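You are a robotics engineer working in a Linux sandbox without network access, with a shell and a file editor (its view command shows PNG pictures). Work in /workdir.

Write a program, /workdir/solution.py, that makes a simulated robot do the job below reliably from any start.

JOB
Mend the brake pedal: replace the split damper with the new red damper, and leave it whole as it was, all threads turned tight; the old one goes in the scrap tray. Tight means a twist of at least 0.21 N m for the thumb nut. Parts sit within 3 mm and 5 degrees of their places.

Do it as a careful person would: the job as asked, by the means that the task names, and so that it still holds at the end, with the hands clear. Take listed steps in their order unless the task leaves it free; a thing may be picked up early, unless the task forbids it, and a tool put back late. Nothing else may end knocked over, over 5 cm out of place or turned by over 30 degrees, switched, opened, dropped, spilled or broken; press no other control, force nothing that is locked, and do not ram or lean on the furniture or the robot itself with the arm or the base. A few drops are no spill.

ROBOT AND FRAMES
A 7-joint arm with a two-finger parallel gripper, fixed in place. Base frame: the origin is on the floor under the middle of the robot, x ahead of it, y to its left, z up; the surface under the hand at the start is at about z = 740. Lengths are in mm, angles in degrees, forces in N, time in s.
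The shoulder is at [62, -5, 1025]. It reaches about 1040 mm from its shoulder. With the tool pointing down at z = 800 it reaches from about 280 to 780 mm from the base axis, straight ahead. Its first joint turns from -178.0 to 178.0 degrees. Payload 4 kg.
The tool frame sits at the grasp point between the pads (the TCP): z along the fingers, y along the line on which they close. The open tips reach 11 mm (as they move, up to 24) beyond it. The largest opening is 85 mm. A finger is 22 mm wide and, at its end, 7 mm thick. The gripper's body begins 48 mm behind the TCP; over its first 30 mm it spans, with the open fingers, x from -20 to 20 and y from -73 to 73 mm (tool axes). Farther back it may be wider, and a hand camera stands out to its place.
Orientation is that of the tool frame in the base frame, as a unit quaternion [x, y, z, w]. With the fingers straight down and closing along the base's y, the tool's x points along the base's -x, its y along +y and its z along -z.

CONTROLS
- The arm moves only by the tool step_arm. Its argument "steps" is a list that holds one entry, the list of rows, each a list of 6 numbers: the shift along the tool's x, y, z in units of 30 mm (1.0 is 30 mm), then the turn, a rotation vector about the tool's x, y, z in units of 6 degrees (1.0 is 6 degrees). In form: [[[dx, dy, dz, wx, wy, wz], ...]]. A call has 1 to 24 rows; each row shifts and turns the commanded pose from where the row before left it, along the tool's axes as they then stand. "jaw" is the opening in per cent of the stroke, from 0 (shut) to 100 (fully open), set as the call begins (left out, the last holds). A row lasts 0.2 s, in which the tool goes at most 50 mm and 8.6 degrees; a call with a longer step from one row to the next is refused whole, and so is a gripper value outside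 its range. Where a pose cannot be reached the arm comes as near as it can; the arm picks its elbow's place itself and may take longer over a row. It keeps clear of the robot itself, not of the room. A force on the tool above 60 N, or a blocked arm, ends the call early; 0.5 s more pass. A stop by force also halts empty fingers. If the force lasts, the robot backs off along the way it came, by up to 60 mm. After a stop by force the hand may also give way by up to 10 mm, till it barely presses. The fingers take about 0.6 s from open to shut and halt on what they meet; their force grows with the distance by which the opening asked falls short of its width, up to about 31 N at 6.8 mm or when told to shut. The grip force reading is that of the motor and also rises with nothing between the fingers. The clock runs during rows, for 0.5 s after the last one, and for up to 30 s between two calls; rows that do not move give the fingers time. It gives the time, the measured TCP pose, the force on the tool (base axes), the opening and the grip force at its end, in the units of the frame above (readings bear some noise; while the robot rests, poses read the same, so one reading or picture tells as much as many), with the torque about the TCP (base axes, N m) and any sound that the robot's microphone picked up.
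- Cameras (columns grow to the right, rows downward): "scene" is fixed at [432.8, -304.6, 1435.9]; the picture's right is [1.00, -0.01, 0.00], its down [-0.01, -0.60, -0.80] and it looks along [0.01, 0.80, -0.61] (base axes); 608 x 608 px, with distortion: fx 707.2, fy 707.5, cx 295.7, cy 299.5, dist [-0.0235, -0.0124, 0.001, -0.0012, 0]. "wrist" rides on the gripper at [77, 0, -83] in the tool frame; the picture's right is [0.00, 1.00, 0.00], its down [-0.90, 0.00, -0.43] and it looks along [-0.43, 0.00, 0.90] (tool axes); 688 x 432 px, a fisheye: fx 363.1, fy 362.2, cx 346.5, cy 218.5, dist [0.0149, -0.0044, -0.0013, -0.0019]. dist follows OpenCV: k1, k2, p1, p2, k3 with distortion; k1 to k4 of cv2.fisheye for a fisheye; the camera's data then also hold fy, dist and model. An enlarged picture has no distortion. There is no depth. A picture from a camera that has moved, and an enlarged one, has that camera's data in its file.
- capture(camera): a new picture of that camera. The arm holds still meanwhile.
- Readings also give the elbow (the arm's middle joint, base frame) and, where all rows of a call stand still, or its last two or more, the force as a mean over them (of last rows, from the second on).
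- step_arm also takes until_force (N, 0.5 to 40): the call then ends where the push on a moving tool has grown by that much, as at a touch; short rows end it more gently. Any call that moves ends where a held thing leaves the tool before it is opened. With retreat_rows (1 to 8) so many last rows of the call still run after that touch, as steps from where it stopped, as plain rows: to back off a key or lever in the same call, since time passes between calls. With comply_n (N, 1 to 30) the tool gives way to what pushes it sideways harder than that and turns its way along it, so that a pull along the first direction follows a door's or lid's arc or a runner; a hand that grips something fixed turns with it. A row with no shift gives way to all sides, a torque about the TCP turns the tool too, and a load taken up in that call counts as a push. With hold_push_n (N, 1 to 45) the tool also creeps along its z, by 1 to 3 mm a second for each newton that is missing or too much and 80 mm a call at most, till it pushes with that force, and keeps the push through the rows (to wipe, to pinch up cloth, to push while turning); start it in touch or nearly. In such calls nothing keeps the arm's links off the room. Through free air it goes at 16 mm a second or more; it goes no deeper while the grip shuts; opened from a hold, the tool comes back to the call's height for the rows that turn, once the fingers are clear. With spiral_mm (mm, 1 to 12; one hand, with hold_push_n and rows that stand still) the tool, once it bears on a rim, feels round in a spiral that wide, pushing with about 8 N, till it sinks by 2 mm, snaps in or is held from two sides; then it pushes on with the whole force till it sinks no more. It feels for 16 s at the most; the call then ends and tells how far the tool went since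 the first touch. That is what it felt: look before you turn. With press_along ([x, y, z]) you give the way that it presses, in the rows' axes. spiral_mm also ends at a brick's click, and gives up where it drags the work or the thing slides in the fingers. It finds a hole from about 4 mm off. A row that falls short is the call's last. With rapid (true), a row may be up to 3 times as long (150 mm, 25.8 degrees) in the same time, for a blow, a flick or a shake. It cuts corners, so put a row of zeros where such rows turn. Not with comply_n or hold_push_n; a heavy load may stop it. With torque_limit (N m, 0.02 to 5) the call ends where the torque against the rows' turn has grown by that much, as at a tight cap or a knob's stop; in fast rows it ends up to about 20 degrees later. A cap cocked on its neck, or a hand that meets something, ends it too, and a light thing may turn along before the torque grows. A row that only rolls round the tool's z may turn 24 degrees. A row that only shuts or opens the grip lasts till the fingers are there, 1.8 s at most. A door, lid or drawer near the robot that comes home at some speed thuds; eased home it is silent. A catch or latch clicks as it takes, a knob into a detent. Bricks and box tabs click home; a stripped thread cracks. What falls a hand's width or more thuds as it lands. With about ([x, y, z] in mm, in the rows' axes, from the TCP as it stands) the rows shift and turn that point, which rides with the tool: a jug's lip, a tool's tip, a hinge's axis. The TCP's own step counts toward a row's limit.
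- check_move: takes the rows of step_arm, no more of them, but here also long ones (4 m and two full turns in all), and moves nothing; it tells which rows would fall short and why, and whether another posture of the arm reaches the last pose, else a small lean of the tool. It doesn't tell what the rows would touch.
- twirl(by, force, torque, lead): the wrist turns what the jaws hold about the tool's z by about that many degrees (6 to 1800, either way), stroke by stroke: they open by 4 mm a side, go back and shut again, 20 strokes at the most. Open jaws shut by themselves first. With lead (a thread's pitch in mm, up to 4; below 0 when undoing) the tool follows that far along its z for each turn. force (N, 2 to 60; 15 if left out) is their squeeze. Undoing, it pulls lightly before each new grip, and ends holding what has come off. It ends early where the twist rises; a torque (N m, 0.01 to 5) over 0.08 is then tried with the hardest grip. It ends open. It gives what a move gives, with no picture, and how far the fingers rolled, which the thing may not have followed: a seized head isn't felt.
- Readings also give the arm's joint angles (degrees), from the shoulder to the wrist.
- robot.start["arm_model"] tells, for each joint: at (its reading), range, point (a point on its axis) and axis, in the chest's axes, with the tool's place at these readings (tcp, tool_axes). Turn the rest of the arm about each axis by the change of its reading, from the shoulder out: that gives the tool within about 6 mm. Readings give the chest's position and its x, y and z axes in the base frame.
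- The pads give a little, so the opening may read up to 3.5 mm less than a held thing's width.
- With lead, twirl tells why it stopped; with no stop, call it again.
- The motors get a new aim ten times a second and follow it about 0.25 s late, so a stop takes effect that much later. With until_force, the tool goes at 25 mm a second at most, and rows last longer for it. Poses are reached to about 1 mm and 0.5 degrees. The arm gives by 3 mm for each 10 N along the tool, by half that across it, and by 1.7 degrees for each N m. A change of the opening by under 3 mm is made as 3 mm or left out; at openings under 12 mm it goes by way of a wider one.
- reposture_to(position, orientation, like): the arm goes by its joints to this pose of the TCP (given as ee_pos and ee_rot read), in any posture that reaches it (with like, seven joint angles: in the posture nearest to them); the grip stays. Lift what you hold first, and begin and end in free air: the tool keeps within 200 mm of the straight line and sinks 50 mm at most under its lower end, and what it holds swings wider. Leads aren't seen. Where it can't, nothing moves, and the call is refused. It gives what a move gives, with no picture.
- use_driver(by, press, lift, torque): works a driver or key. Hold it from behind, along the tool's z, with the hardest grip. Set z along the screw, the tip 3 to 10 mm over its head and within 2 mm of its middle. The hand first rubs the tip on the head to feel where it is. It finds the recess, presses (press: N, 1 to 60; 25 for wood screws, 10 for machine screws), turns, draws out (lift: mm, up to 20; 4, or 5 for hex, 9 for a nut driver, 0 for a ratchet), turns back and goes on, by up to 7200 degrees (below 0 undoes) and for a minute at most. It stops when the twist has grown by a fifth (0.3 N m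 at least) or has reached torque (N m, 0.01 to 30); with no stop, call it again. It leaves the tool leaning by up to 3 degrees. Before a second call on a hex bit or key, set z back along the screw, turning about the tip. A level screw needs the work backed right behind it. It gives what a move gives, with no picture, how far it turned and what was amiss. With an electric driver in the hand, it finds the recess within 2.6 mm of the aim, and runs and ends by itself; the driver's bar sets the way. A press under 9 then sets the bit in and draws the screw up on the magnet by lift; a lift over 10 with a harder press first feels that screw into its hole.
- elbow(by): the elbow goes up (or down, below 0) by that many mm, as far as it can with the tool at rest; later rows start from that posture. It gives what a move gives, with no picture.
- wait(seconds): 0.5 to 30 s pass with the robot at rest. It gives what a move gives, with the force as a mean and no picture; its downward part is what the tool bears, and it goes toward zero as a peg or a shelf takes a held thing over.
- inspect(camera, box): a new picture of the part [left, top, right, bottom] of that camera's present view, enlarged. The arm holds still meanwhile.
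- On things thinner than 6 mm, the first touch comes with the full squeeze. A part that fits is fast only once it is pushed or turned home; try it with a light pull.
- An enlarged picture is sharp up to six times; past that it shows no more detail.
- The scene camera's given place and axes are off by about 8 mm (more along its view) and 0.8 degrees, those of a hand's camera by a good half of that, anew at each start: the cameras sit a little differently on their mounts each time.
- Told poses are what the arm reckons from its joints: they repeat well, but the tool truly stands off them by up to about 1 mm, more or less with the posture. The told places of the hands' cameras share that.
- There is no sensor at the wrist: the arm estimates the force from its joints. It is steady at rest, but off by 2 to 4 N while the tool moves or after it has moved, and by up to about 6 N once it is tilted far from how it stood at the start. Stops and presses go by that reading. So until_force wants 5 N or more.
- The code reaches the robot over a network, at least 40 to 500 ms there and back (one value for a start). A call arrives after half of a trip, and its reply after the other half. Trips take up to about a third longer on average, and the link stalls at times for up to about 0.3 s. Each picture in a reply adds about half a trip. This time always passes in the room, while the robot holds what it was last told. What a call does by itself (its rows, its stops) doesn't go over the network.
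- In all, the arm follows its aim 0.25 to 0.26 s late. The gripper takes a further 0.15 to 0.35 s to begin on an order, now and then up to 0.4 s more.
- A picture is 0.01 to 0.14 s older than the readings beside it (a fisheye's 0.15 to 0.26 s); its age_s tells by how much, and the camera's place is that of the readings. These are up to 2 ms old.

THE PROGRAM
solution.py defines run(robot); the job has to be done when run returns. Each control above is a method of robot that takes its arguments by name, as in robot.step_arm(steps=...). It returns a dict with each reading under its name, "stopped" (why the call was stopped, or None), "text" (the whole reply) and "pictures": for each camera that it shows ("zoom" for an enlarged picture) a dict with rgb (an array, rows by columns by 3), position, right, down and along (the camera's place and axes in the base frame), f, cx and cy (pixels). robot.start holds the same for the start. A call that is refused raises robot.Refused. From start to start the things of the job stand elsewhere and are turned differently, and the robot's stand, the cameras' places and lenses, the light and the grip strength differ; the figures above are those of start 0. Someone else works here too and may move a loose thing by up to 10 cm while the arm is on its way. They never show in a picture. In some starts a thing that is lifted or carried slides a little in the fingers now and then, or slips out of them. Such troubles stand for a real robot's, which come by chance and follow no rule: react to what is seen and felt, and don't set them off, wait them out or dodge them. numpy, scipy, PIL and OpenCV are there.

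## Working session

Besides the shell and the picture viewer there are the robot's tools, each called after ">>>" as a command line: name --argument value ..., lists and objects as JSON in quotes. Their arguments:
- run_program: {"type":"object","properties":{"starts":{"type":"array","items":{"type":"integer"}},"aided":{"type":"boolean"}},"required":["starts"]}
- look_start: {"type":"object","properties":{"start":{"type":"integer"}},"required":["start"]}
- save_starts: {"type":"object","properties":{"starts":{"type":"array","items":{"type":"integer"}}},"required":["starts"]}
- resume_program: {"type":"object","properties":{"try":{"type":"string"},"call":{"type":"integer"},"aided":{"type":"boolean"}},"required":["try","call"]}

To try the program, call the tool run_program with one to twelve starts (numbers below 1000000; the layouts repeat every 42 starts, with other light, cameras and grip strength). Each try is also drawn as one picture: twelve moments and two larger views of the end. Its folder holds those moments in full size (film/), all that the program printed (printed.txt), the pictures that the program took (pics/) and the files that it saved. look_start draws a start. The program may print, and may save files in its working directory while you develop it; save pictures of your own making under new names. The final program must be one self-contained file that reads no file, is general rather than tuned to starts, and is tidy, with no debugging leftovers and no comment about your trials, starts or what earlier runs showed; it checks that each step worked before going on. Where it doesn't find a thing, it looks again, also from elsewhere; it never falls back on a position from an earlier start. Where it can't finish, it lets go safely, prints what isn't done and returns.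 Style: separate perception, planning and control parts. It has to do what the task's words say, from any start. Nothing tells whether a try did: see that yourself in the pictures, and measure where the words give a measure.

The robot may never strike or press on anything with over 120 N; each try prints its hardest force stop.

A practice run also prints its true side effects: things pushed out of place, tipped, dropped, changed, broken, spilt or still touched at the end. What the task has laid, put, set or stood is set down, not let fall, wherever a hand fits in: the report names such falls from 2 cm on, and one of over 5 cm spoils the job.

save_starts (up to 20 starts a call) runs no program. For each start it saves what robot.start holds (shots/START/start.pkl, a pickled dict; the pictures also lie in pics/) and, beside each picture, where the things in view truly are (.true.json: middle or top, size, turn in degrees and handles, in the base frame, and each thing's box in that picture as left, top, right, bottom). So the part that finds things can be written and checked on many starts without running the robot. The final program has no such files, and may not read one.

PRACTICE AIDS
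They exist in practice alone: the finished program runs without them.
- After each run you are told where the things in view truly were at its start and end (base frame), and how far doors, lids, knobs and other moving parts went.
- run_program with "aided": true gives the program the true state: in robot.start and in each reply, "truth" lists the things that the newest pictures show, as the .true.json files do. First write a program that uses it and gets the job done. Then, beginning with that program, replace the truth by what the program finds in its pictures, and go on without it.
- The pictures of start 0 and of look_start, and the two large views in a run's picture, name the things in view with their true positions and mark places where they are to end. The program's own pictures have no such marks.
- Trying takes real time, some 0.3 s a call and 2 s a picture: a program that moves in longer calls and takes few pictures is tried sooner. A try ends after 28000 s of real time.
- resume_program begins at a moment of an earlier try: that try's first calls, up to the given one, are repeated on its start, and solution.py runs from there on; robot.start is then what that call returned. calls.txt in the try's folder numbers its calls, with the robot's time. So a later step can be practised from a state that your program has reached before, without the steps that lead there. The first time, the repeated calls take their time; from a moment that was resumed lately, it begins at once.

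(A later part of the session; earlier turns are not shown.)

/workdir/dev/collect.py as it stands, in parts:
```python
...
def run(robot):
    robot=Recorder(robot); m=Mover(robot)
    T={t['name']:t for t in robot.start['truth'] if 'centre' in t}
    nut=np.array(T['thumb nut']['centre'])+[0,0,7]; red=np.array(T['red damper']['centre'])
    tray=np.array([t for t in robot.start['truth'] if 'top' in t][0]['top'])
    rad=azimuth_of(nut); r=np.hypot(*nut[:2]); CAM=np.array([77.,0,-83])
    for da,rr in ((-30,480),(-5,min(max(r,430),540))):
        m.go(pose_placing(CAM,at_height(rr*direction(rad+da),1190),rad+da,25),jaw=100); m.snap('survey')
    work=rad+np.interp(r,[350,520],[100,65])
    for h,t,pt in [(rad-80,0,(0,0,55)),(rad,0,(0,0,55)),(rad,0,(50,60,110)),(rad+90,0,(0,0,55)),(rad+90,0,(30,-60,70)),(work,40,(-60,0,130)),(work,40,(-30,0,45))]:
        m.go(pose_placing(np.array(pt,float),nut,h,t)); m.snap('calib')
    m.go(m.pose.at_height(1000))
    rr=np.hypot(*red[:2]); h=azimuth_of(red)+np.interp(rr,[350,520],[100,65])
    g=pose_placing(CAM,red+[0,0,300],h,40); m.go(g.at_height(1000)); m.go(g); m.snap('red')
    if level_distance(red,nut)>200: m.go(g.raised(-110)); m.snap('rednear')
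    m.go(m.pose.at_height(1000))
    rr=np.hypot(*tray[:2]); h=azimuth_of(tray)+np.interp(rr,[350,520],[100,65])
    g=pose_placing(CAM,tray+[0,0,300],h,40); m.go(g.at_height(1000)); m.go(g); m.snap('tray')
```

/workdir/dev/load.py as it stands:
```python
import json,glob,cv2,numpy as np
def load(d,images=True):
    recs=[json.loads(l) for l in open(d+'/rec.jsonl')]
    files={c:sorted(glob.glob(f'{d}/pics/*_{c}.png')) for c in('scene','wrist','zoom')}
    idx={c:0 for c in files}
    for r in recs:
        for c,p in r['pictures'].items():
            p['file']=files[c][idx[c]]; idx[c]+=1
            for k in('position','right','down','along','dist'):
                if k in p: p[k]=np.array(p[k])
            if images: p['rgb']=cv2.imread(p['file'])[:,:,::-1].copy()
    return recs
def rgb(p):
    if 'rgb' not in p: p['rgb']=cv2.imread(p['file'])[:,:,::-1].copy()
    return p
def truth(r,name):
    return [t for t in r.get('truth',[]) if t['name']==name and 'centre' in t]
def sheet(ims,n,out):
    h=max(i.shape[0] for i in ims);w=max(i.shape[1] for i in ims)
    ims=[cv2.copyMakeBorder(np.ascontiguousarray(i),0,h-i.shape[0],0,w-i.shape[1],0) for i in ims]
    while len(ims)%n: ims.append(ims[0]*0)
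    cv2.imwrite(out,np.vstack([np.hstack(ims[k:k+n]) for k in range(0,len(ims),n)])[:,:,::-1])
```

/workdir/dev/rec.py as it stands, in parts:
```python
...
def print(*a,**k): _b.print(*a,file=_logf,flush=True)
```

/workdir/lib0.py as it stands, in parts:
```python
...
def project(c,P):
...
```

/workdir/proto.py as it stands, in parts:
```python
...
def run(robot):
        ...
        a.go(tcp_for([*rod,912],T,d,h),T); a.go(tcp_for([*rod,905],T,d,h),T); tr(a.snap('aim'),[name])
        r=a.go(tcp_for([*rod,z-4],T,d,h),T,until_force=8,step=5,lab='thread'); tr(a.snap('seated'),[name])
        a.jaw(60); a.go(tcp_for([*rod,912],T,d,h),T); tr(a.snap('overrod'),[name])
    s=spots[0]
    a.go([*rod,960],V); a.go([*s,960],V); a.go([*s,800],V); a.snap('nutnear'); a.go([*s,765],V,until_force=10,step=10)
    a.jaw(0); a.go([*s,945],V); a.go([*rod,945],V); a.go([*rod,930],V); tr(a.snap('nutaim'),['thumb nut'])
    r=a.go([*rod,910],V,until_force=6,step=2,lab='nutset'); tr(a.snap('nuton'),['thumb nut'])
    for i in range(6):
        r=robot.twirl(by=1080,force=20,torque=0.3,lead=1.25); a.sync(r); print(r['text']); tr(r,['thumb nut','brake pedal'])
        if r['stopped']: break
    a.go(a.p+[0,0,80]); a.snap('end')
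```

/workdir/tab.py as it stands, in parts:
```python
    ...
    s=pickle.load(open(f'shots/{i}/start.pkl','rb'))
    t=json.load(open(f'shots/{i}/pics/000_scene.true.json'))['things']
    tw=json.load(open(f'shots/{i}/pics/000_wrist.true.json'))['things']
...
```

```bash
cd /workdir; python - <<'E'
import pickle,numpy as np,json
for i in range(45):
    s=pickle.load(open(f'shots/{i}/start.pkl','rb'))
    print(i,np.round(s['ee_pos']).astype(int),np.round(s['ee_rot'],2),np.round(s['joint angles']).astype(int),np.round(s['elbow']).astype(int),s['chest position'])
s=pickle.load(open(f'shots/0/start.pkl','rb'))
print(s.keys()); print(json.dumps(s['arm_model'],default=str))
s=pickle.load(open(f'shots/30/start.pkl','rb'))
print(json.dumps(s['arm_model'],default=str))
print(s['text'])
E
```

```text
0 [ 382  256 1101] [0. 1. 0. 0.] [ 26  14 -17  80   4  86 138] [ 155   39 1433] [-0.2, 0.2, 1024.7]
1 [ 346  148 1135] [0. 1. 0. 0.] [ 15   1 -12  89   0  90 153] [  70   -3 1445] [-0.3, -0.1, 1024.9]
2 [ 479  256 1086] [-0.  1.  0.  0.] [ 18  27 -23  66  10  89 141] [ 240   52 1402] [0.0, 0.1, 1024.7]
3 [ -32  440 1046] [ 0.  1.  0. -0.] [ 92  20 -13  82   5  78  74] [  60  146 1419] [-0.0, -0.1, 1024.8]
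4 [ 465   57 1045] [0. 1. 0. 0.] [-39  34 -79  88  33  85 139] [ 232 -152 1378] [-0.1, -0.0, 1024.8]
5 [ -82  367 1128] [ 0.  1.  0. -0.] [ 76  16 -49  78  12  91  57] [  95  107 1430] [-0.1, -0.0, 1024.7]
6 [-106  409 1079] [-0.  1.  0. -0.] [ 84  23 -44  78  16  85  54] [  85  160 1413] [-0.0, -0.2, 1024.8]
7 [ 168  337 1091] [0. 1. 0. 0.] [ 72   6   0  92   0  82 108] [  78   38 1443] [-0.1, 0.0, 1024.7]
8 [ 395  235 1132] [0. 1. 0. 0.] [ 28  14 -10  75   2  91 143] [ 148   40 1434] [-0.0, -0.1, 1024.8]
9 [ 462  288 1062] [0. 1. 0. 0.] [ 29  26 -11  70   5  84 141] [ 224   84 1403] [-0.0, -0.2, 1024.9]
10 [ 422  183 1078] [0. 1. 0. 0.] [ -4  18 -43  85  12  82 141] [ 182  -17 1427] [0.1, -0.0, 1024.9]
11 [ 452   87 1099] [0. 1. 0. 0.] [-34  27 -74  82  26  90 142] [ 208 -111 1403] [-0.1, 0.2, 1024.6]
12 [ 189  325 1112] [ 0.  1. -0. -0.] [ 68   5   0  89   0  86 112] [  79   32 1444] [-0.0, 0.1, 1024.8]
13 [ -11  376 1128] [0. 1. 0. 0.] [97 10 -4 81  1 90 79] [  57   69 1440] [0.2, 0.1, 1024.8]
14 [ 458  291 1045] [-0.  1. -0.  0.] [ 29  26 -11  73   5  81 140] [ 225   86 1402] [0.0, -0.0, 1024.9]
15 [ 480  -86 1074] [-0.  1.  0.  0.] [   9   17   28   83   -8   82 -160] [ 184   13 1427] [0.0, -0.1, 1024.8]
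16 [-107  360 1096] [0. 1. 0. 0.] [ 66  33 -86  83  33  94  32] [ 162  199 1382] [0.1, 0.0, 1024.8]
17 [ 431 -116 1142] [0. 1. 0. 0.] [  11   11   36   78   -6   93 -155] [ 143    9 1437] [-0.0, 0.2, 1024.6]
18 [ 127  354 1134] [0. 1. 0. 0.] [ 79   6   0  84   0  90 101] [  74   44 1443] [-0.2, -0.1, 1024.7]
19 [ -97  363 1102] [0. 1. 0. 0.] [ 73  19 -56  82  16  87  51] [ 105  123 1425] [0.1, 0.0, 1024.9]
20 [ 503   42 1051] [0. 1. 0. 0.] [-32  31 -64  81  28  85 150] [ 235 -122 1387] [-0.2, -0.0, 1024.8]
21 [ -99  363 1072] [ 0.  1.  0. -0.] [ 75  19 -53  87  15  82  51] [ 101  124 1425] [-0.0, 0.1, 1024.9]
22 [ 419  188 1098] [-0.  1. -0.  0.] [  0  16 -38  81  10  86 143] [ 174   -7 1430] [0.0, -0.0, 1024.6]
23 [ 260  379 1092] [0. 1. 0. 0.] [ 62  16   0  79   0  85 118] [ 119  100 1429] [0.1, 0.1, 1024.6]
24 [  73  369 1144] [0. 1. 0. 0.] [88  8  0 80  0 92 92] [  67   55 1442] [0.1, 0.0, 1024.7]
25 [ 476  263 1083] [0. 1. 0. 0.] [ 21  26 -19  67   8  88 141] [ 234   62 1403] [-0.1, -0.1, 1025.0]
26 [ 306  296 1127] [ 0.  1.  0. -0.] [ 50  10   0  81   0  89 130] [ 110   51 1440] [-0.1, 0.0, 1024.8]
27 [  55  372 1152] [0. 1. 0. 0.] [92  8  1 78  0 94 90] [  64   58 1442] [0.0, 0.1, 1024.9]
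28 [ 277  254 1147] [0. 1. 0. 0.] [ 47   3  -2  85   0  92 131] [  78   11 1445] [0.1, -0.1, 1025.0]
29 [ 485  250 1051] [0. 1. 0. 0.] [ 17  28 -23  72  10  83 141] [ 245   50 1399] [0.1, 0.2, 1024.9]
30 [-186  328 1122] [ 0.  1.  0. -0.] [154  14  37  78  -8  90  62] [ -33   52 1432] [-0.0, 0.1, 1024.8]
31 [ 506   49 1062] [ 0.  1.  0. -0.] [-32  34 -69  79  31  88 146] [ 247 -131 1378] [0.0, -0.0, 1024.7]
32 [ 386  320 1047] [0. 1. 0. 0.] [ 43  21  -2  81   1  78 135] [ 172   97 1419] [0.0, -0.1, 1024.7]
33 [  61  372 1122] [-0.  1.  0.  0.] [90  8  0 84  0 88 90] [  66   57 1442] [0.0, -0.1, 1024.7]
34 [ 329  321 1075] [0. 1. 0. 0.] [ 49  15  -1  84   0  82 130] [ 135   78 1431] [0.0, -0.0, 1024.8]
35 [ 394  181 1083] [-0.  1.  0.  0.] [ -6  14 -44  88  10  82 142] [ 154  -17 1435] [0.0, 0.0, 1024.8]
36 [ 428  166 1105] [0. 1. 0. 0.] [-11  18 -50  80  14  88 142] [ 185  -33 1425] [-0.0, 0.1, 1025.0]
37 [ 460    2 1090] [-0.  1.  0.  0.] [  55   34   96   86  -34   96 -142] [ 210  191 1369] [0.1, -0.0, 1024.8]
38 [ 252  385 1049] [0. 1. 0. 0.] [ 63  17   0  86   0  77 117] [ 120  107 1427] [0.1, -0.3, 1024.9]
39 [  94  364 1114] [-0.  1. -0.  0.] [83  7 -2 86  0 87 95] [  72   52 1442] [-0.1, -0.2, 1024.9]
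40 [ 395  218 1130] [ 0.  1.  0. -0.] [ 20  13 -18  77   4  91 143] [ 147   25 1436] [0.1, -0.0, 1024.8]
41 [ 435  150 1064] [0. 1. 0. 0.] [-16  20 -54  87  17  81 142] [ 194  -48 1421] [-0.1, 0.1, 1024.7]
42 [ 371  272 1099] [0. 1. 0. 0.] [ 32  14 -12  81   3  85 136] [ 149   50 1433] [0.1, 0.2, 1025.0]
43 [ 152  344 1092] [0. 1. 0. 0.] [ 74   6   0  92   0  82 105] [  77   42 1443] [-0.0, -0.1, 1024.8]
44 [ 417 -152 1128] [-0.  1.  0.  0.] [   1   10   31   81   -5   90 -151] [ 139   -5 1438] [-0.0, -0.1, 1024.7]
dict_keys(['stopped', 'text', 't', 'ee_pos', 'ee_rot', 'ft_force', 'moment', 'gripper_width', 'grasp_force', 'joint angles', 'elbow', 'chest position', 'chest axes', 'pictures', 'arm_model'])
{"at": [25.64, 14.41, -17.07, 80.4, 4.2, 85.82, 137.53], "range": [[-175.0, 175.0], [-126.0, 126.0], [-175.0, 175.0], [2.0, 145.0], [-175.0, 175.0], [-117.0, 117.0], [-175.0, 175.0]], "point": [[60.0, 0.0, -128.4], [62.3, -4.8, 0.0], [112.3, 12.1, 203.8], [155.2, 39.4, 408.0], [304.2, 184.6, 393.2], [382.0, 256.1, 385.5], [381.8, 256.2, 218.0]], "axis": [[0.0, 0.0, 1.0], [-0.4326, 0.9016, 0.0], [-0.2244, -0.1077, -0.9685], [-0.6699, 0.7388, 0.0731], [-0.7352, -0.6739, 0.073], [-0.6757, 0.7372, 0.0001], [0.0002, 0.0, 1.0]], "slides": [false, false, false, false, false, false, false], "tcp": [381.8, 256.2, 76.0], "tool_axes": [[-1.0, -0.0006, 0.0002], [-0.0006, 1.0, 0.0], [-0.0002, 0.0, -1.0]]}
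{"at": [154.12, 14.13, 37.08, 78.53, -8.52, 90.04, 62.02], "range": [[-175.0, 175.0], [-126.0, 126.0], [-175.0, 175.0], [2.0, 145.0], [-175.0, 175.0], [-117.0, 117.0], [-175.0, 175.0]], "point": [[60.0, 0.0, -128.4], [62.3, 4.8, 0.0], [18.9, 33.0, 204.0], [-32.9, 52.5, 407.1], [-136.0, 233.7, 406.6], [-185.7, 327.2, 406.8], [-186.1, 327.3, 239.3]], "axis": [[0.0, 0.0, 1.0], [-0.4365, -0.8997, 0.0], [0.2197, -0.1066, -0.9697], [-0.8743, -0.4626, -0.1472], [0.468, -0.8838, -0.002], [-0.8838, -0.468, 0.001], [0.0015, -0.0007, 1.0]], "slides": [false, false, false, false, false, false, false], "tcp": [-186.3, 327.4, 97.3], "tool_axes": [[-1.0, 0.0014, 0.0015], [0.0014, 1.0, 0.0007], [-0.0015, 0.0007, -1.0]]}
t: 0.0
ee_pos: [-186.1, 327.5, 1122.2]
ee_rot: [0.001, 1.0, 0.0, -0.001]
ft_force: [0.0, 0.0, 0.0]
moment: [-0.01, 0.0, 0.01]
gripper_width: 85.2
grasp_force: 0.1
joint angles: [154.1, 14.1, 37.1, 78.5, -8.5, 90.0, 62.0]
elbow: [-33.0, 52.0, 1432.0]
chest position: [-0.0, 0.1, 1024.8]
chest axes: [[1.0, 0.0, 0.0], [0.0, 1.0, 0.0], [0.0, 0.0, 1.0]]
```

View /workdir/runs/015_start37/film.png

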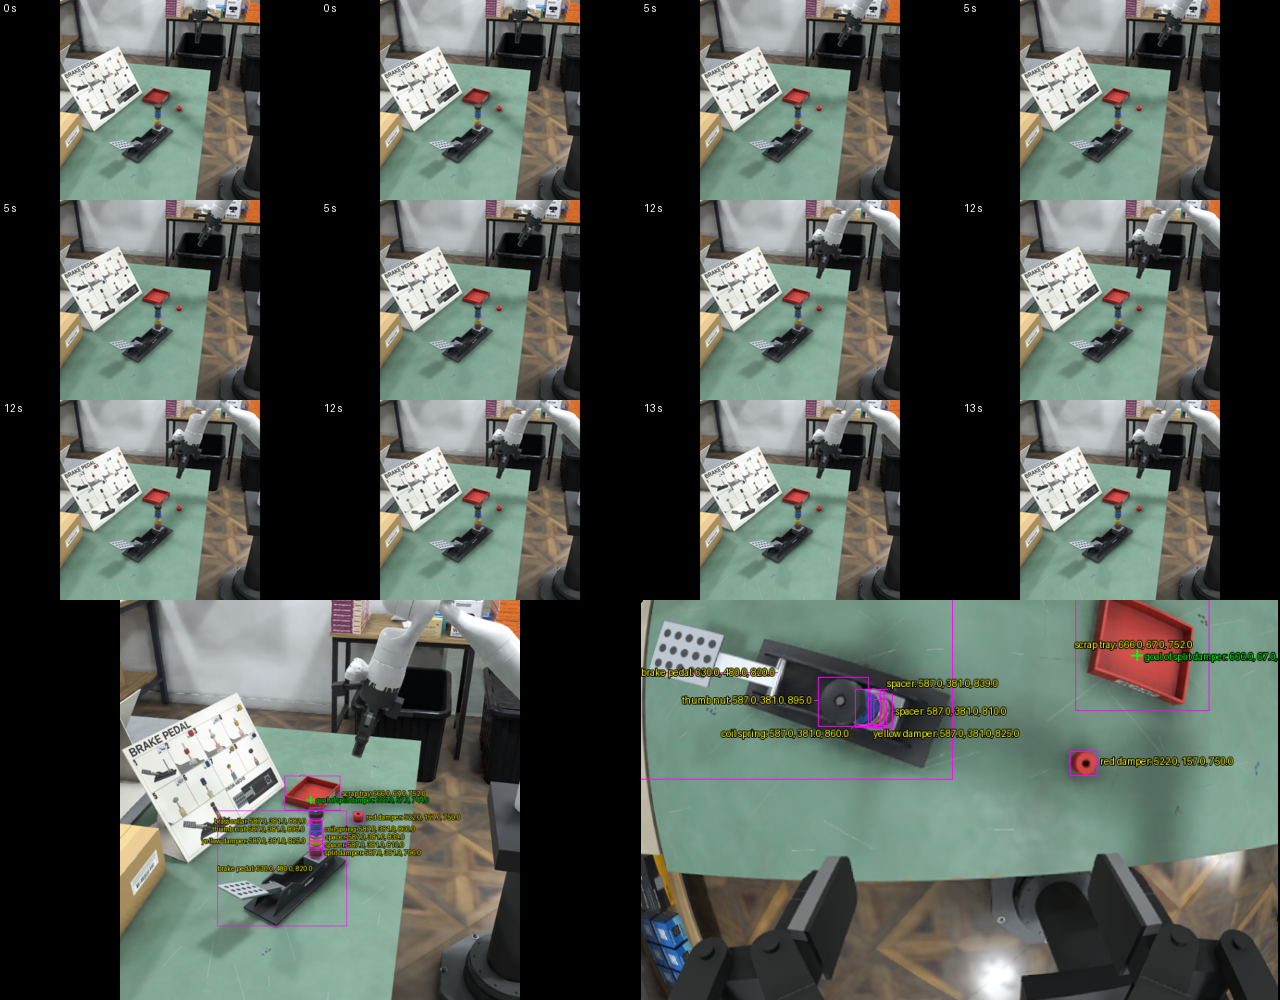

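```bash
cd /workdir
python - <<'E'
import sys; sys.path.insert(0,'dev')
from load import *
ims=[]
for d in ['runs/014_start5','runs/015_start20','runs/015_start25']:
    R=[r for r in load(d) if r['call']=='capture']
    print([r['label'] for r in R])
    ims+= [R[i]['pictures']['wrist']['rgb'] for i in (1,3,7,9)]
sheet([cv2.resize(i,None,fx=.72,fy=.72,interpolation=cv2.INTER_AREA) for i in ims],4,'view/a.png')
E
```

```text
['survey', 'survey', 'calib', 'calib', 'calib', 'calib', 'calib', 'calib', 'calib', 'red', 'tray']
['survey', 'survey', 'calib', 'calib', 'calib', 'calib', 'calib', 'calib', 'calib', 'red', 'tray']
['survey', 'survey', 'calib', 'calib', 'calib', 'calib', 'calib', 'calib', 'calib', 'red', 'tray']
```

View /workdir/view/a.png

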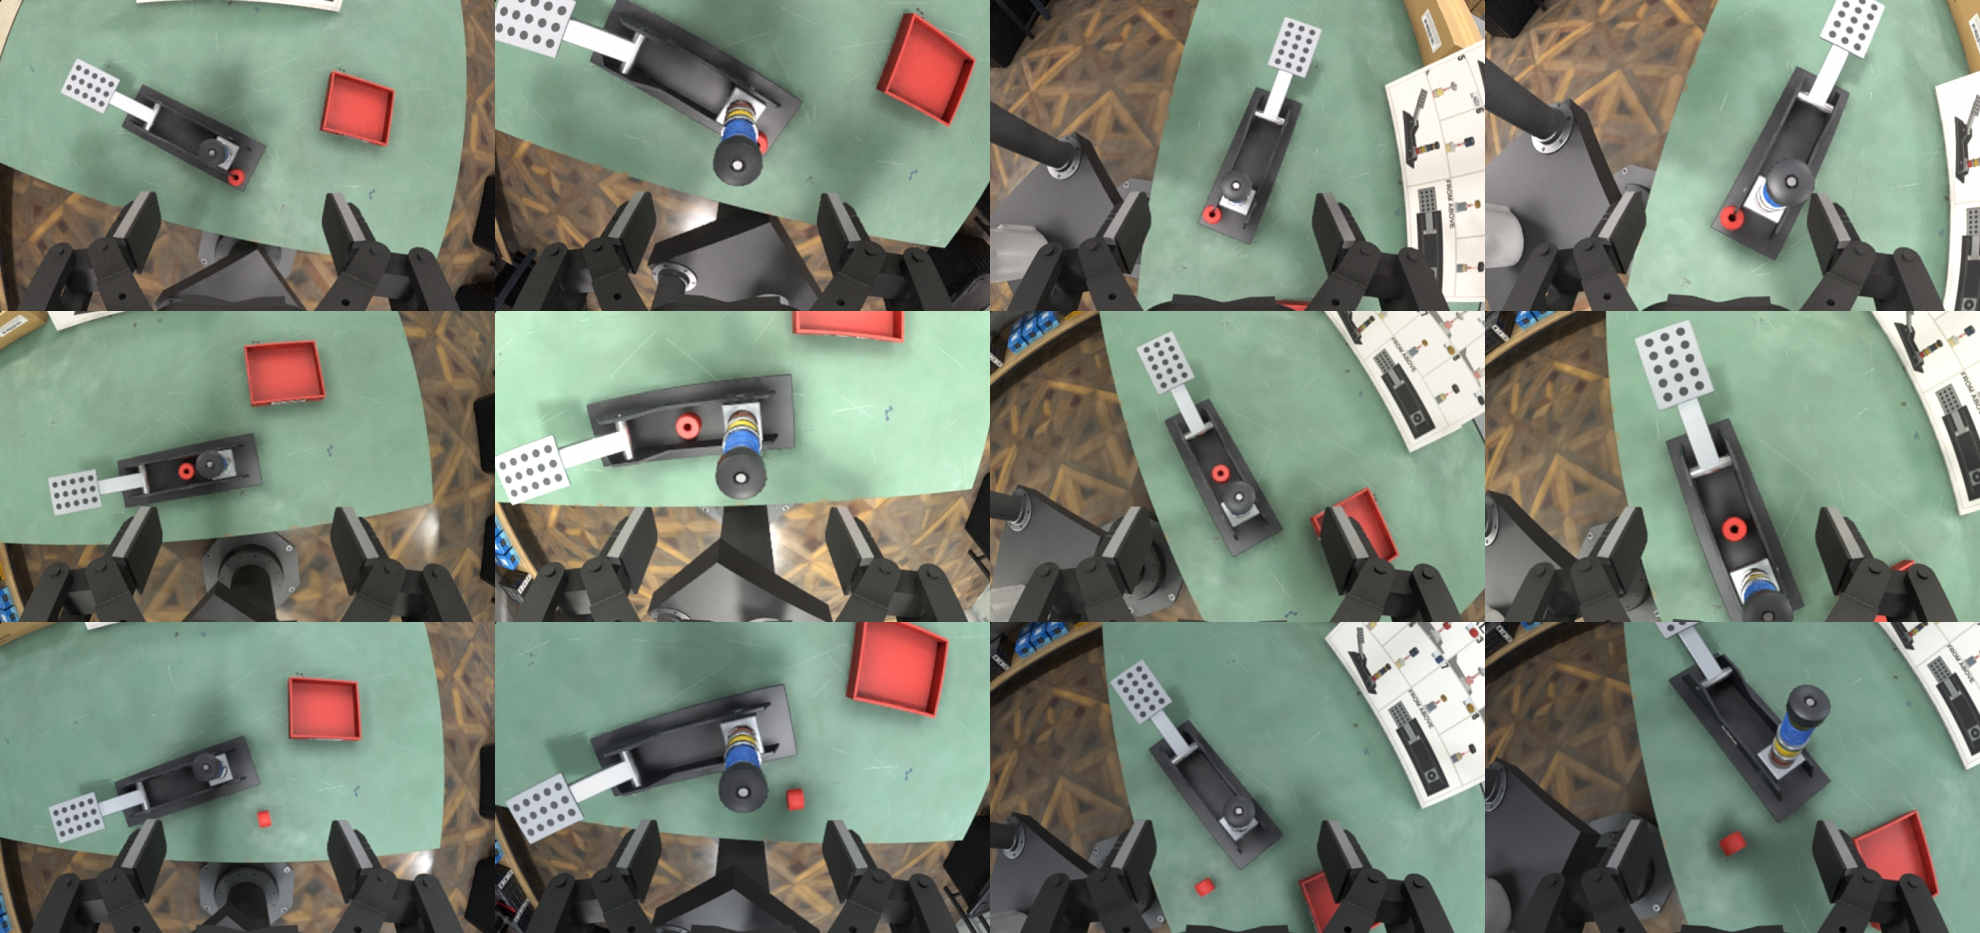

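```bash
cd /workdir; cat > dev/rectify.py <<'E'
import sys; sys.path.insert(0,'dev'); sys.path.insert(0,'.')
from load import *
from lib0 import project
def frame(R):
    T={t['name']:t for t in R[0]['truth'] if 'centre' in t}
    rod=np.array(T['thumb nut']['centre']); yaw=np.radians(T['brake pedal']['yaw'])
    return rod,np.array([np.cos(yaw),np.sin(yaw),0]),np.array([-np.sin(yaw),np.cos(yaw),0])
def plane(p,o,ex,ey,xr,yr,s=3):
    xs=np.arange(xr[0],xr[1],1/s); ys=np.arange(yr[1],yr[0],-1/s); X,Y=np.meshgrid(xs,ys)
    P=o+X.reshape(-1,1)*ex+Y.reshape(-1,1)*ey
    uv=project(p,P).astype(np.float32).reshape(X.shape+(2,))
    im=cv2.remap(p['rgb'],uv[...,0],uv[...,1],cv2.INTER_CUBIC)
    im=(255*(im/255.)**0.6).astype(np.uint8)
    for x in range(int(np.ceil(xr[0]/20))*20,xr[1],20):
        u=int((x-xr[0])*s); cv2.line(im,(u,0),(u,8),(255,255,0),1); cv2.putText(im,str(x),(u-12,20),0,.35,(255,255,0),1)
        for y in range(int(np.ceil(yr[0]/20))*20,yr[1],20): cv2.circle(im,(u,int((yr[1]-y)*s)),1,(255,255,0),-1)
    for y in range(int(np.ceil(yr[0]/20))*20,yr[1],20): cv2.putText(im,str(y),(2,int((yr[1]-y)*s)+4),0,.35,(255,255,0),1)
    return im
if __name__=='__main__':
    ims=[]
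    R=load('runs/015_start20'); rod,ex,ey=frame(R); C=[r['pictures']['wrist'] for r in R if r['call']=='capture']
    ims.append(plane(C[9],np.r_[rod[:2],749],ex,ey,(-230,90),(-60,60)))
    ims.append(plane(C[3],np.r_[rod[:2],749],ex,ey,(-230,90),(-60,60)))
    R=load('runs/015_start15'); rod,ex,ey=frame(R); C=[r['pictures']['wrist'] for r in R if r['call']=='capture']
    ims.append(plane(C[8],np.r_[rod[:2],749],ex,ey,(-230,90),(-60,60)))
    ims.append(plane(C[3],np.r_[rod[:2],749],ex,ey,(-230,90),(-60,60)))
    # side views from low scene cameras
    import pickle,json
    for i in (8,0):
        s=pickle.load(open(f'shots/{i}/start.pkl','rb')); T={t['name']:t for t in json.load(open(f'shots/{i}/pics/000_scene.true.json'))['things'] if 'centre' in t}
    sheet(ims,2,'view/a.png')
E
python dev/rectify.py
```

```text
(no output)
```

View /workdir/view/a.png

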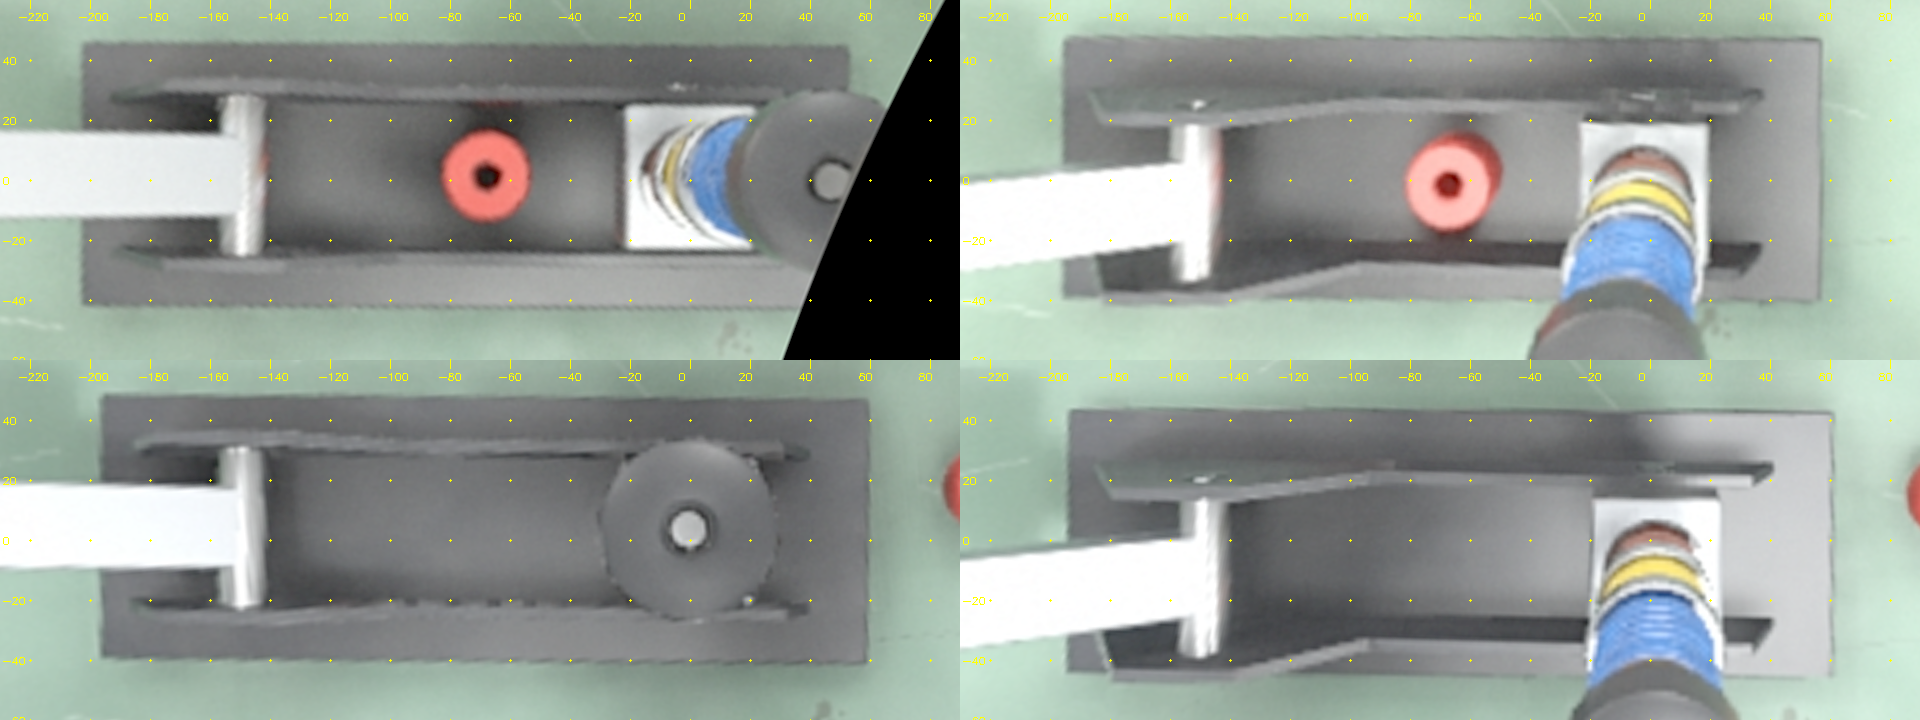

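```bash
cd /workdir; cat > /tmp/s.py <<'E'
import sys; sys.path.insert(0,'dev'); sys.path.insert(0,'.')
from rectify import *
ims=[]
c=[]
for d in ['runs/015_start%d'%i for i in (0,9,15,20,25,38)]+['runs/014_start5']:
    R=load(d); rod,ex,ey=frame(R)
    for r in R:
        for n,p in r['pictures'].items():
            v=p['position']-np.r_[rod[:2],770]+80*ex
            uv=project(p,np.r_[rod[:2],770]+np.outer([-200,60],ex))
            if (uv>0).all() and (uv[:,0]<680).all() and (uv[:,1]<(330 if n=='wrist' else 600)).all():
                c.append((abs(v@ey)/np.linalg.norm(v)**2*p['f'],d,r['n'],n,p,rod,ex,ey,np.sign(v@ey)))
c.sort(key=lambda t:-t[0])
for s,d,n,cam,p,rod,ex,ey,sg in c[:4]:
    print(s,d,n,cam,sg)
    ims.append(plane(p,np.r_[rod[:2],0]+ey*27*sg,ex,np.array([0,0,1.]),(-290,70),(720,920),s=2.5))
sheet(ims,2,'view/a.png')
E
python /tmp/s.py
```

```text
0.3887524183811151 runs/014_start5 0 wrist -1.0
0.37816122151911946 runs/014_start5 26 wrist 1.0
0.3641767679310691 runs/015_start25 22 wrist -1.0
0.3572507854946142 runs/015_start0 0 wrist -1.0
```

View /workdir/view/a.png

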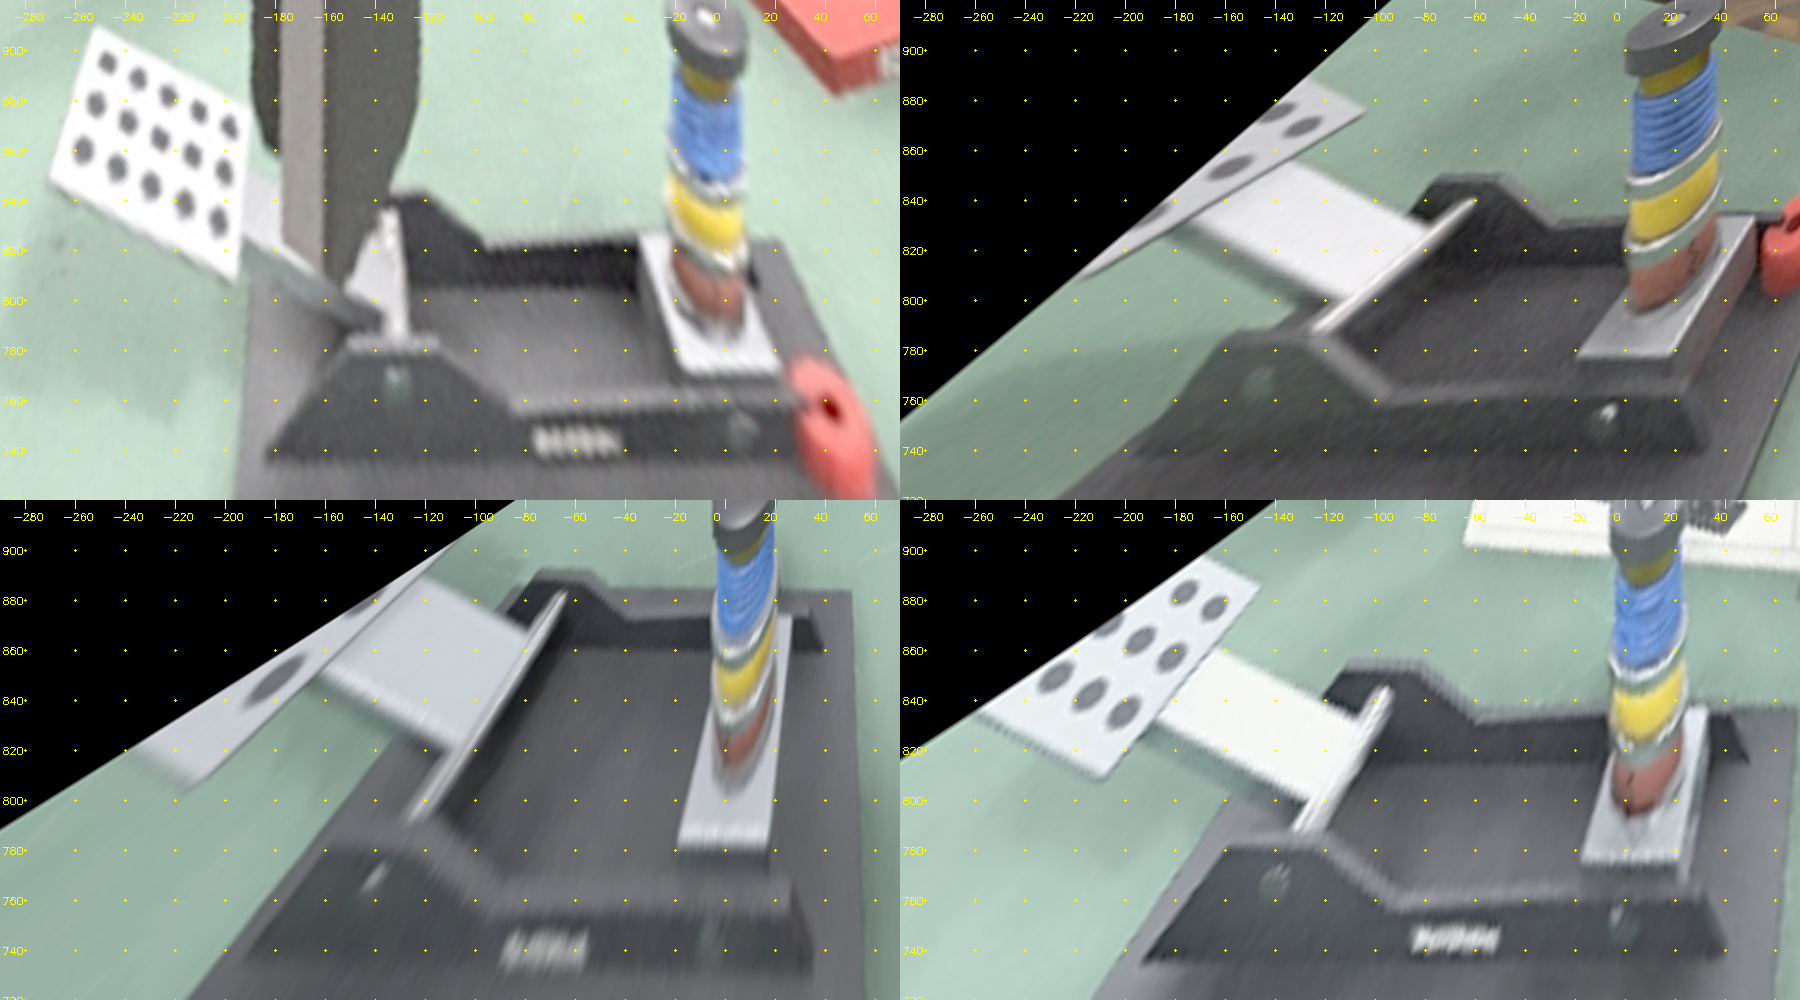

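```bash
cd /workdir
cat > /tmp/s.py <<'E'
import sys; sys.path.insert(0,'dev'); sys.path.insert(0,'.')
from rectify import *
ims=[]
for d in ['runs/015_start%d'%i for i in (0,9,15,20,25,38)]+['runs/014_start5']:
    R=load(d); rod,ex,ey=frame(R)
    for r in R:
        if r['call']=='capture' and r['label'] in('calib','survey'):
            p=r['pictures']['wrist']; u,v=project(p,np.r_[rod[:2],902])[0]
            im=cv2.getRectSubPix(p['rgb'],(100,100),(float(u),float(v)))
            ims.append(cv2.resize(im,None,fx=2,fy=2,interpolation=cv2.INTER_CUBIC))
sheet(ims,9,'view/a.png')
E
python /tmp/s.py
```

```text
(no output)
```

View /workdir/view/a.png

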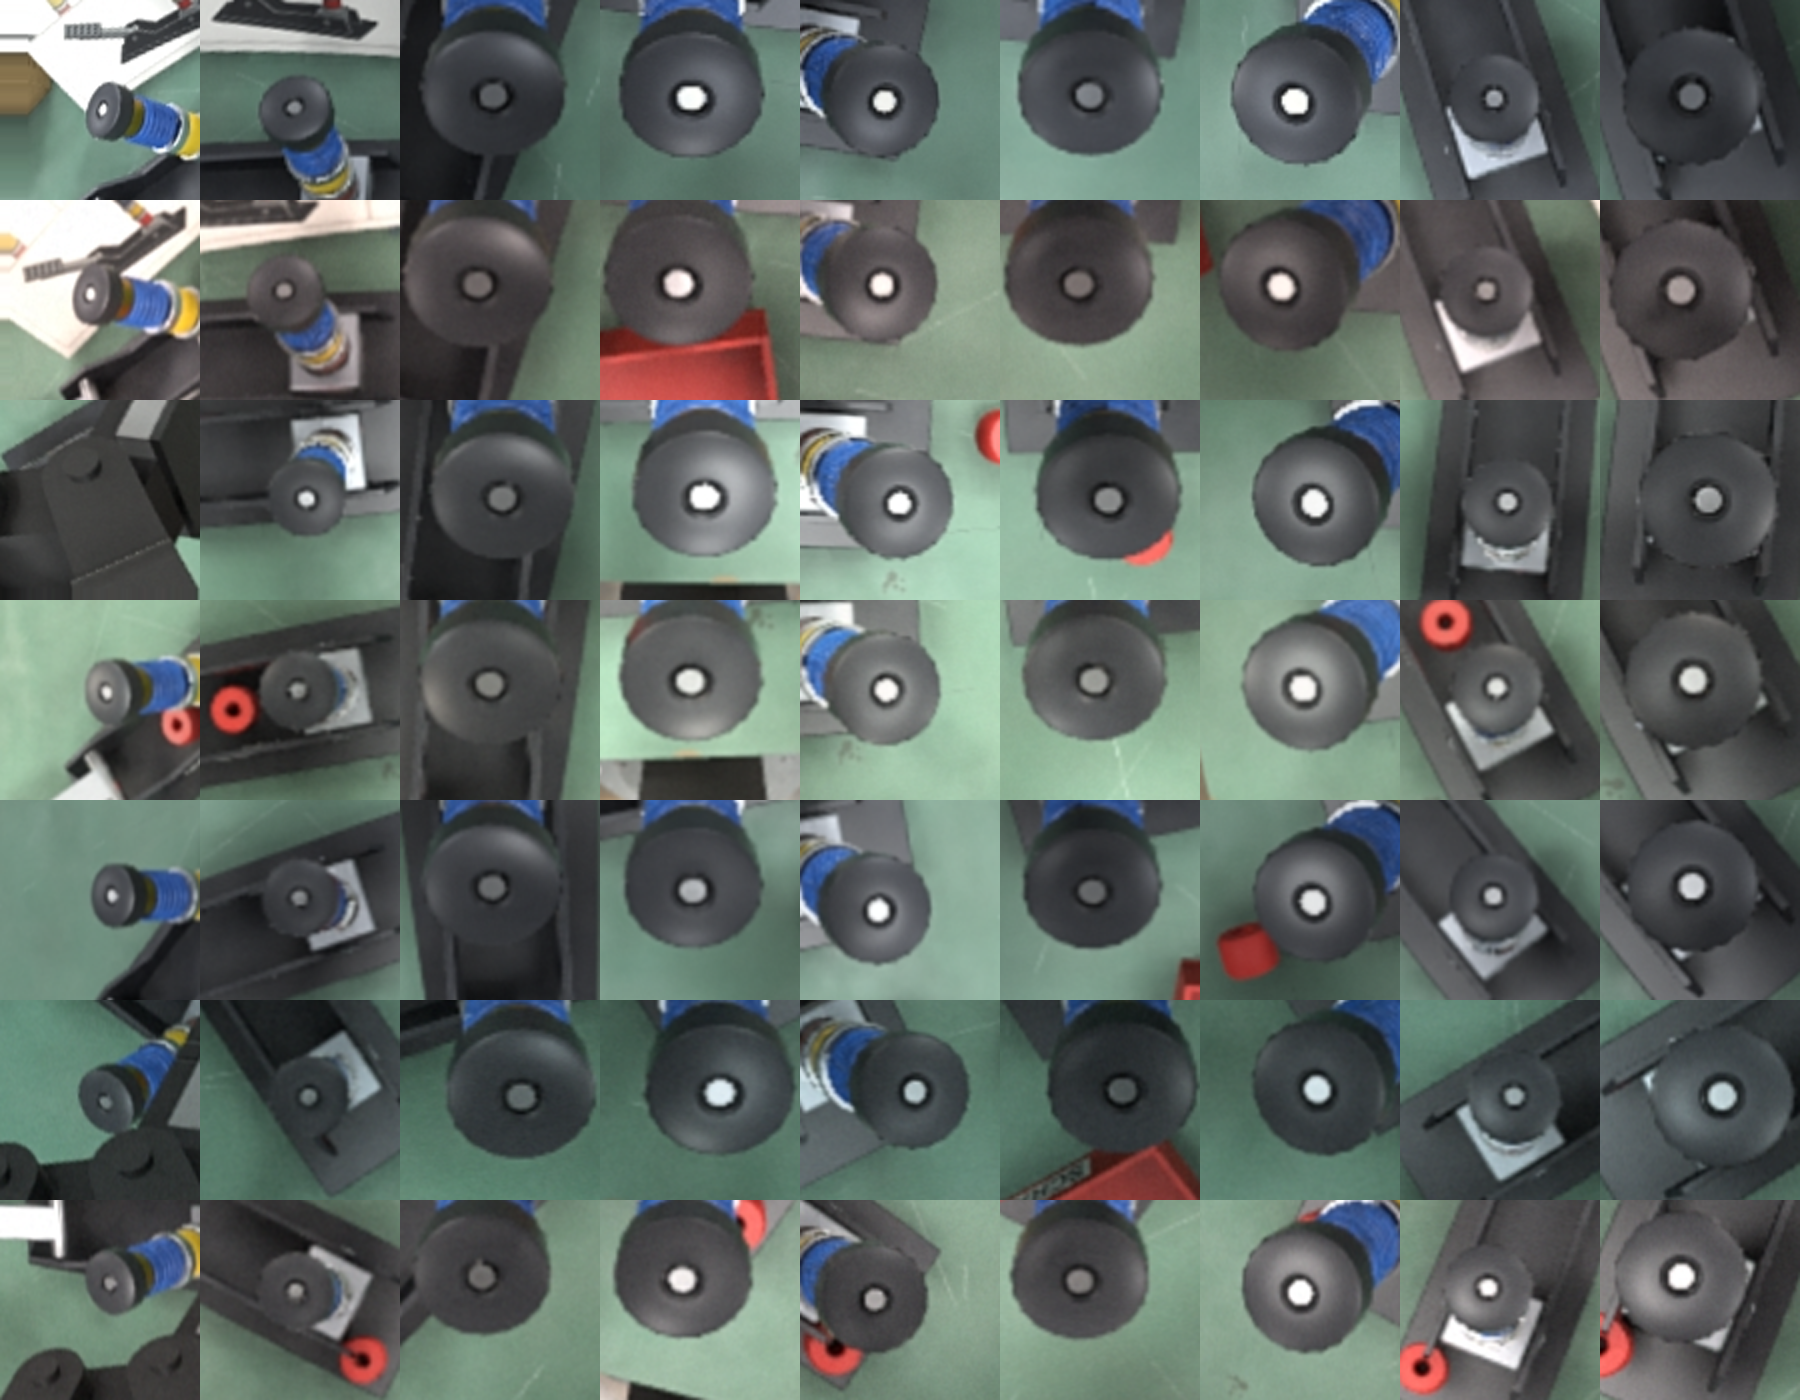

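```bash
cd /workdir; ls runs/008_start8/snap_* | sed 's/.*snap_//; s/.pkl//' | tr '\n' ' '; cat ms.py; python - <<'E'
import pickle,glob,sys
sys.path.insert(0,'dev')
from load import *
fs=sorted(glob.glob('runs/008_start8/snap_*.pkl'))
r=pickle.load(open(fs[40],'rb')); p=r['pictures']['wrist']; print({k:v for k,v in p.items() if k!='rgb'}); print(r['ee_pos'],r['ee_rot'])
ims=[]
for f in fs:
    if any(k in f for k in('near','picked','aim','nutheld')):
        r=pickle.load(open(f,'rb')); im=r['pictures']['wrist']['rgb'][190:400,240:450].copy(); cv2.putText(im,f.split('snap_')[1][:-4],(2,12),0,.45,(255,255,0),1); ims.append(im)
sheet(ims,8,'view/a.png')
E
```

```text
001_calib 002_calib 003_calib 004_calib 005_nutheld 006_nutheld 007_nutheld 008_nutparked 009_overrod 010_gripped 011_lifted 012_carried 013_parked 014_overrod 015_gripped 016_lifted 017_carried 018_parked 019_overrod 020_gripped 021_lifted 022_carried 023_parked 024_overrod 025_gripped 026_lifted 027_carried 028_parked 029_overrod 030_gripped 031_lifted 032_carried 033_parked 034_overrod 035_gripped 036_lifted 037_carried 038_parked 039_far 040_near 041_picked 042_aim 043_seated 044_overrod 045_far 046_near 047_picked 048_aim 049_seated 050_overrod 051_far 052_near 053_picked 054_aim 055_seated 056_overrod 057_far 058_near 059_picked 060_aim 061_seated 062_overrod 063_far 064_near 065_picked 066_aim 067_seated 068_overrod 069_far 070_near 071_picked 072_aim 073_seated 074_overrod 075_nutnear 076_nutaim 077_nuton 078_end import sys,cv2,numpy as np,pickle,glob
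# ms.py out ncols dir crop(x0,y0,x1,y1) scale ids...
out=sys.argv[1];n=int(sys.argv[2]);d=sys.argv[3];x0,y0,x1,y1=map(int,sys.argv[4].split(','));s=float(sys.argv[5]);ims=[]
for i in sys.argv[6:]:
    f=glob.glob(f'{d}/snap_{int(i):03d}*')[0]; r=pickle.load(open(f,'rb'))
    im=list(r['pictures'].values())[0]['rgb'][y0:y1,x0:x1,::-1]
    im=cv2.resize(im,None,fx=s,fy=s,interpolation=cv2.INTER_AREA if s<1 else cv2.INTER_CUBIC)
    cv2.putText(im,f.split('/')[-1][5:-4],(3,14),0,0.5,(0,0,255),1); ims.append(im)
while len(ims)%n: ims.append(ims[0]*0)
cv2.imwrite(out,np.vstack([np.hstack(ims[k:k+n]) for k in range(0,len(ims),n)]))
{'position': array([ 441.1,  -79. , 1052.4]), 'right': array([ 0.9512, -0.3084,  0.0016]), 'down': array([-0.2985, -0.922 , -0.2468]), 'along': array([ 0.0776,  0.2343, -0.9691]), 'f': 363.1, 'cx': 346.5, 'cy': 218.5, 'fy': 362.2, 'dist': array([ 0.0149, -0.0044, -0.0013, -0.0019]), 'model': 'fisheye', 'age_s': 0.199}Traceback (most recent call last):
  File "<stdin>", line 5, in <module>
KeyError: 'ee_pos'
```

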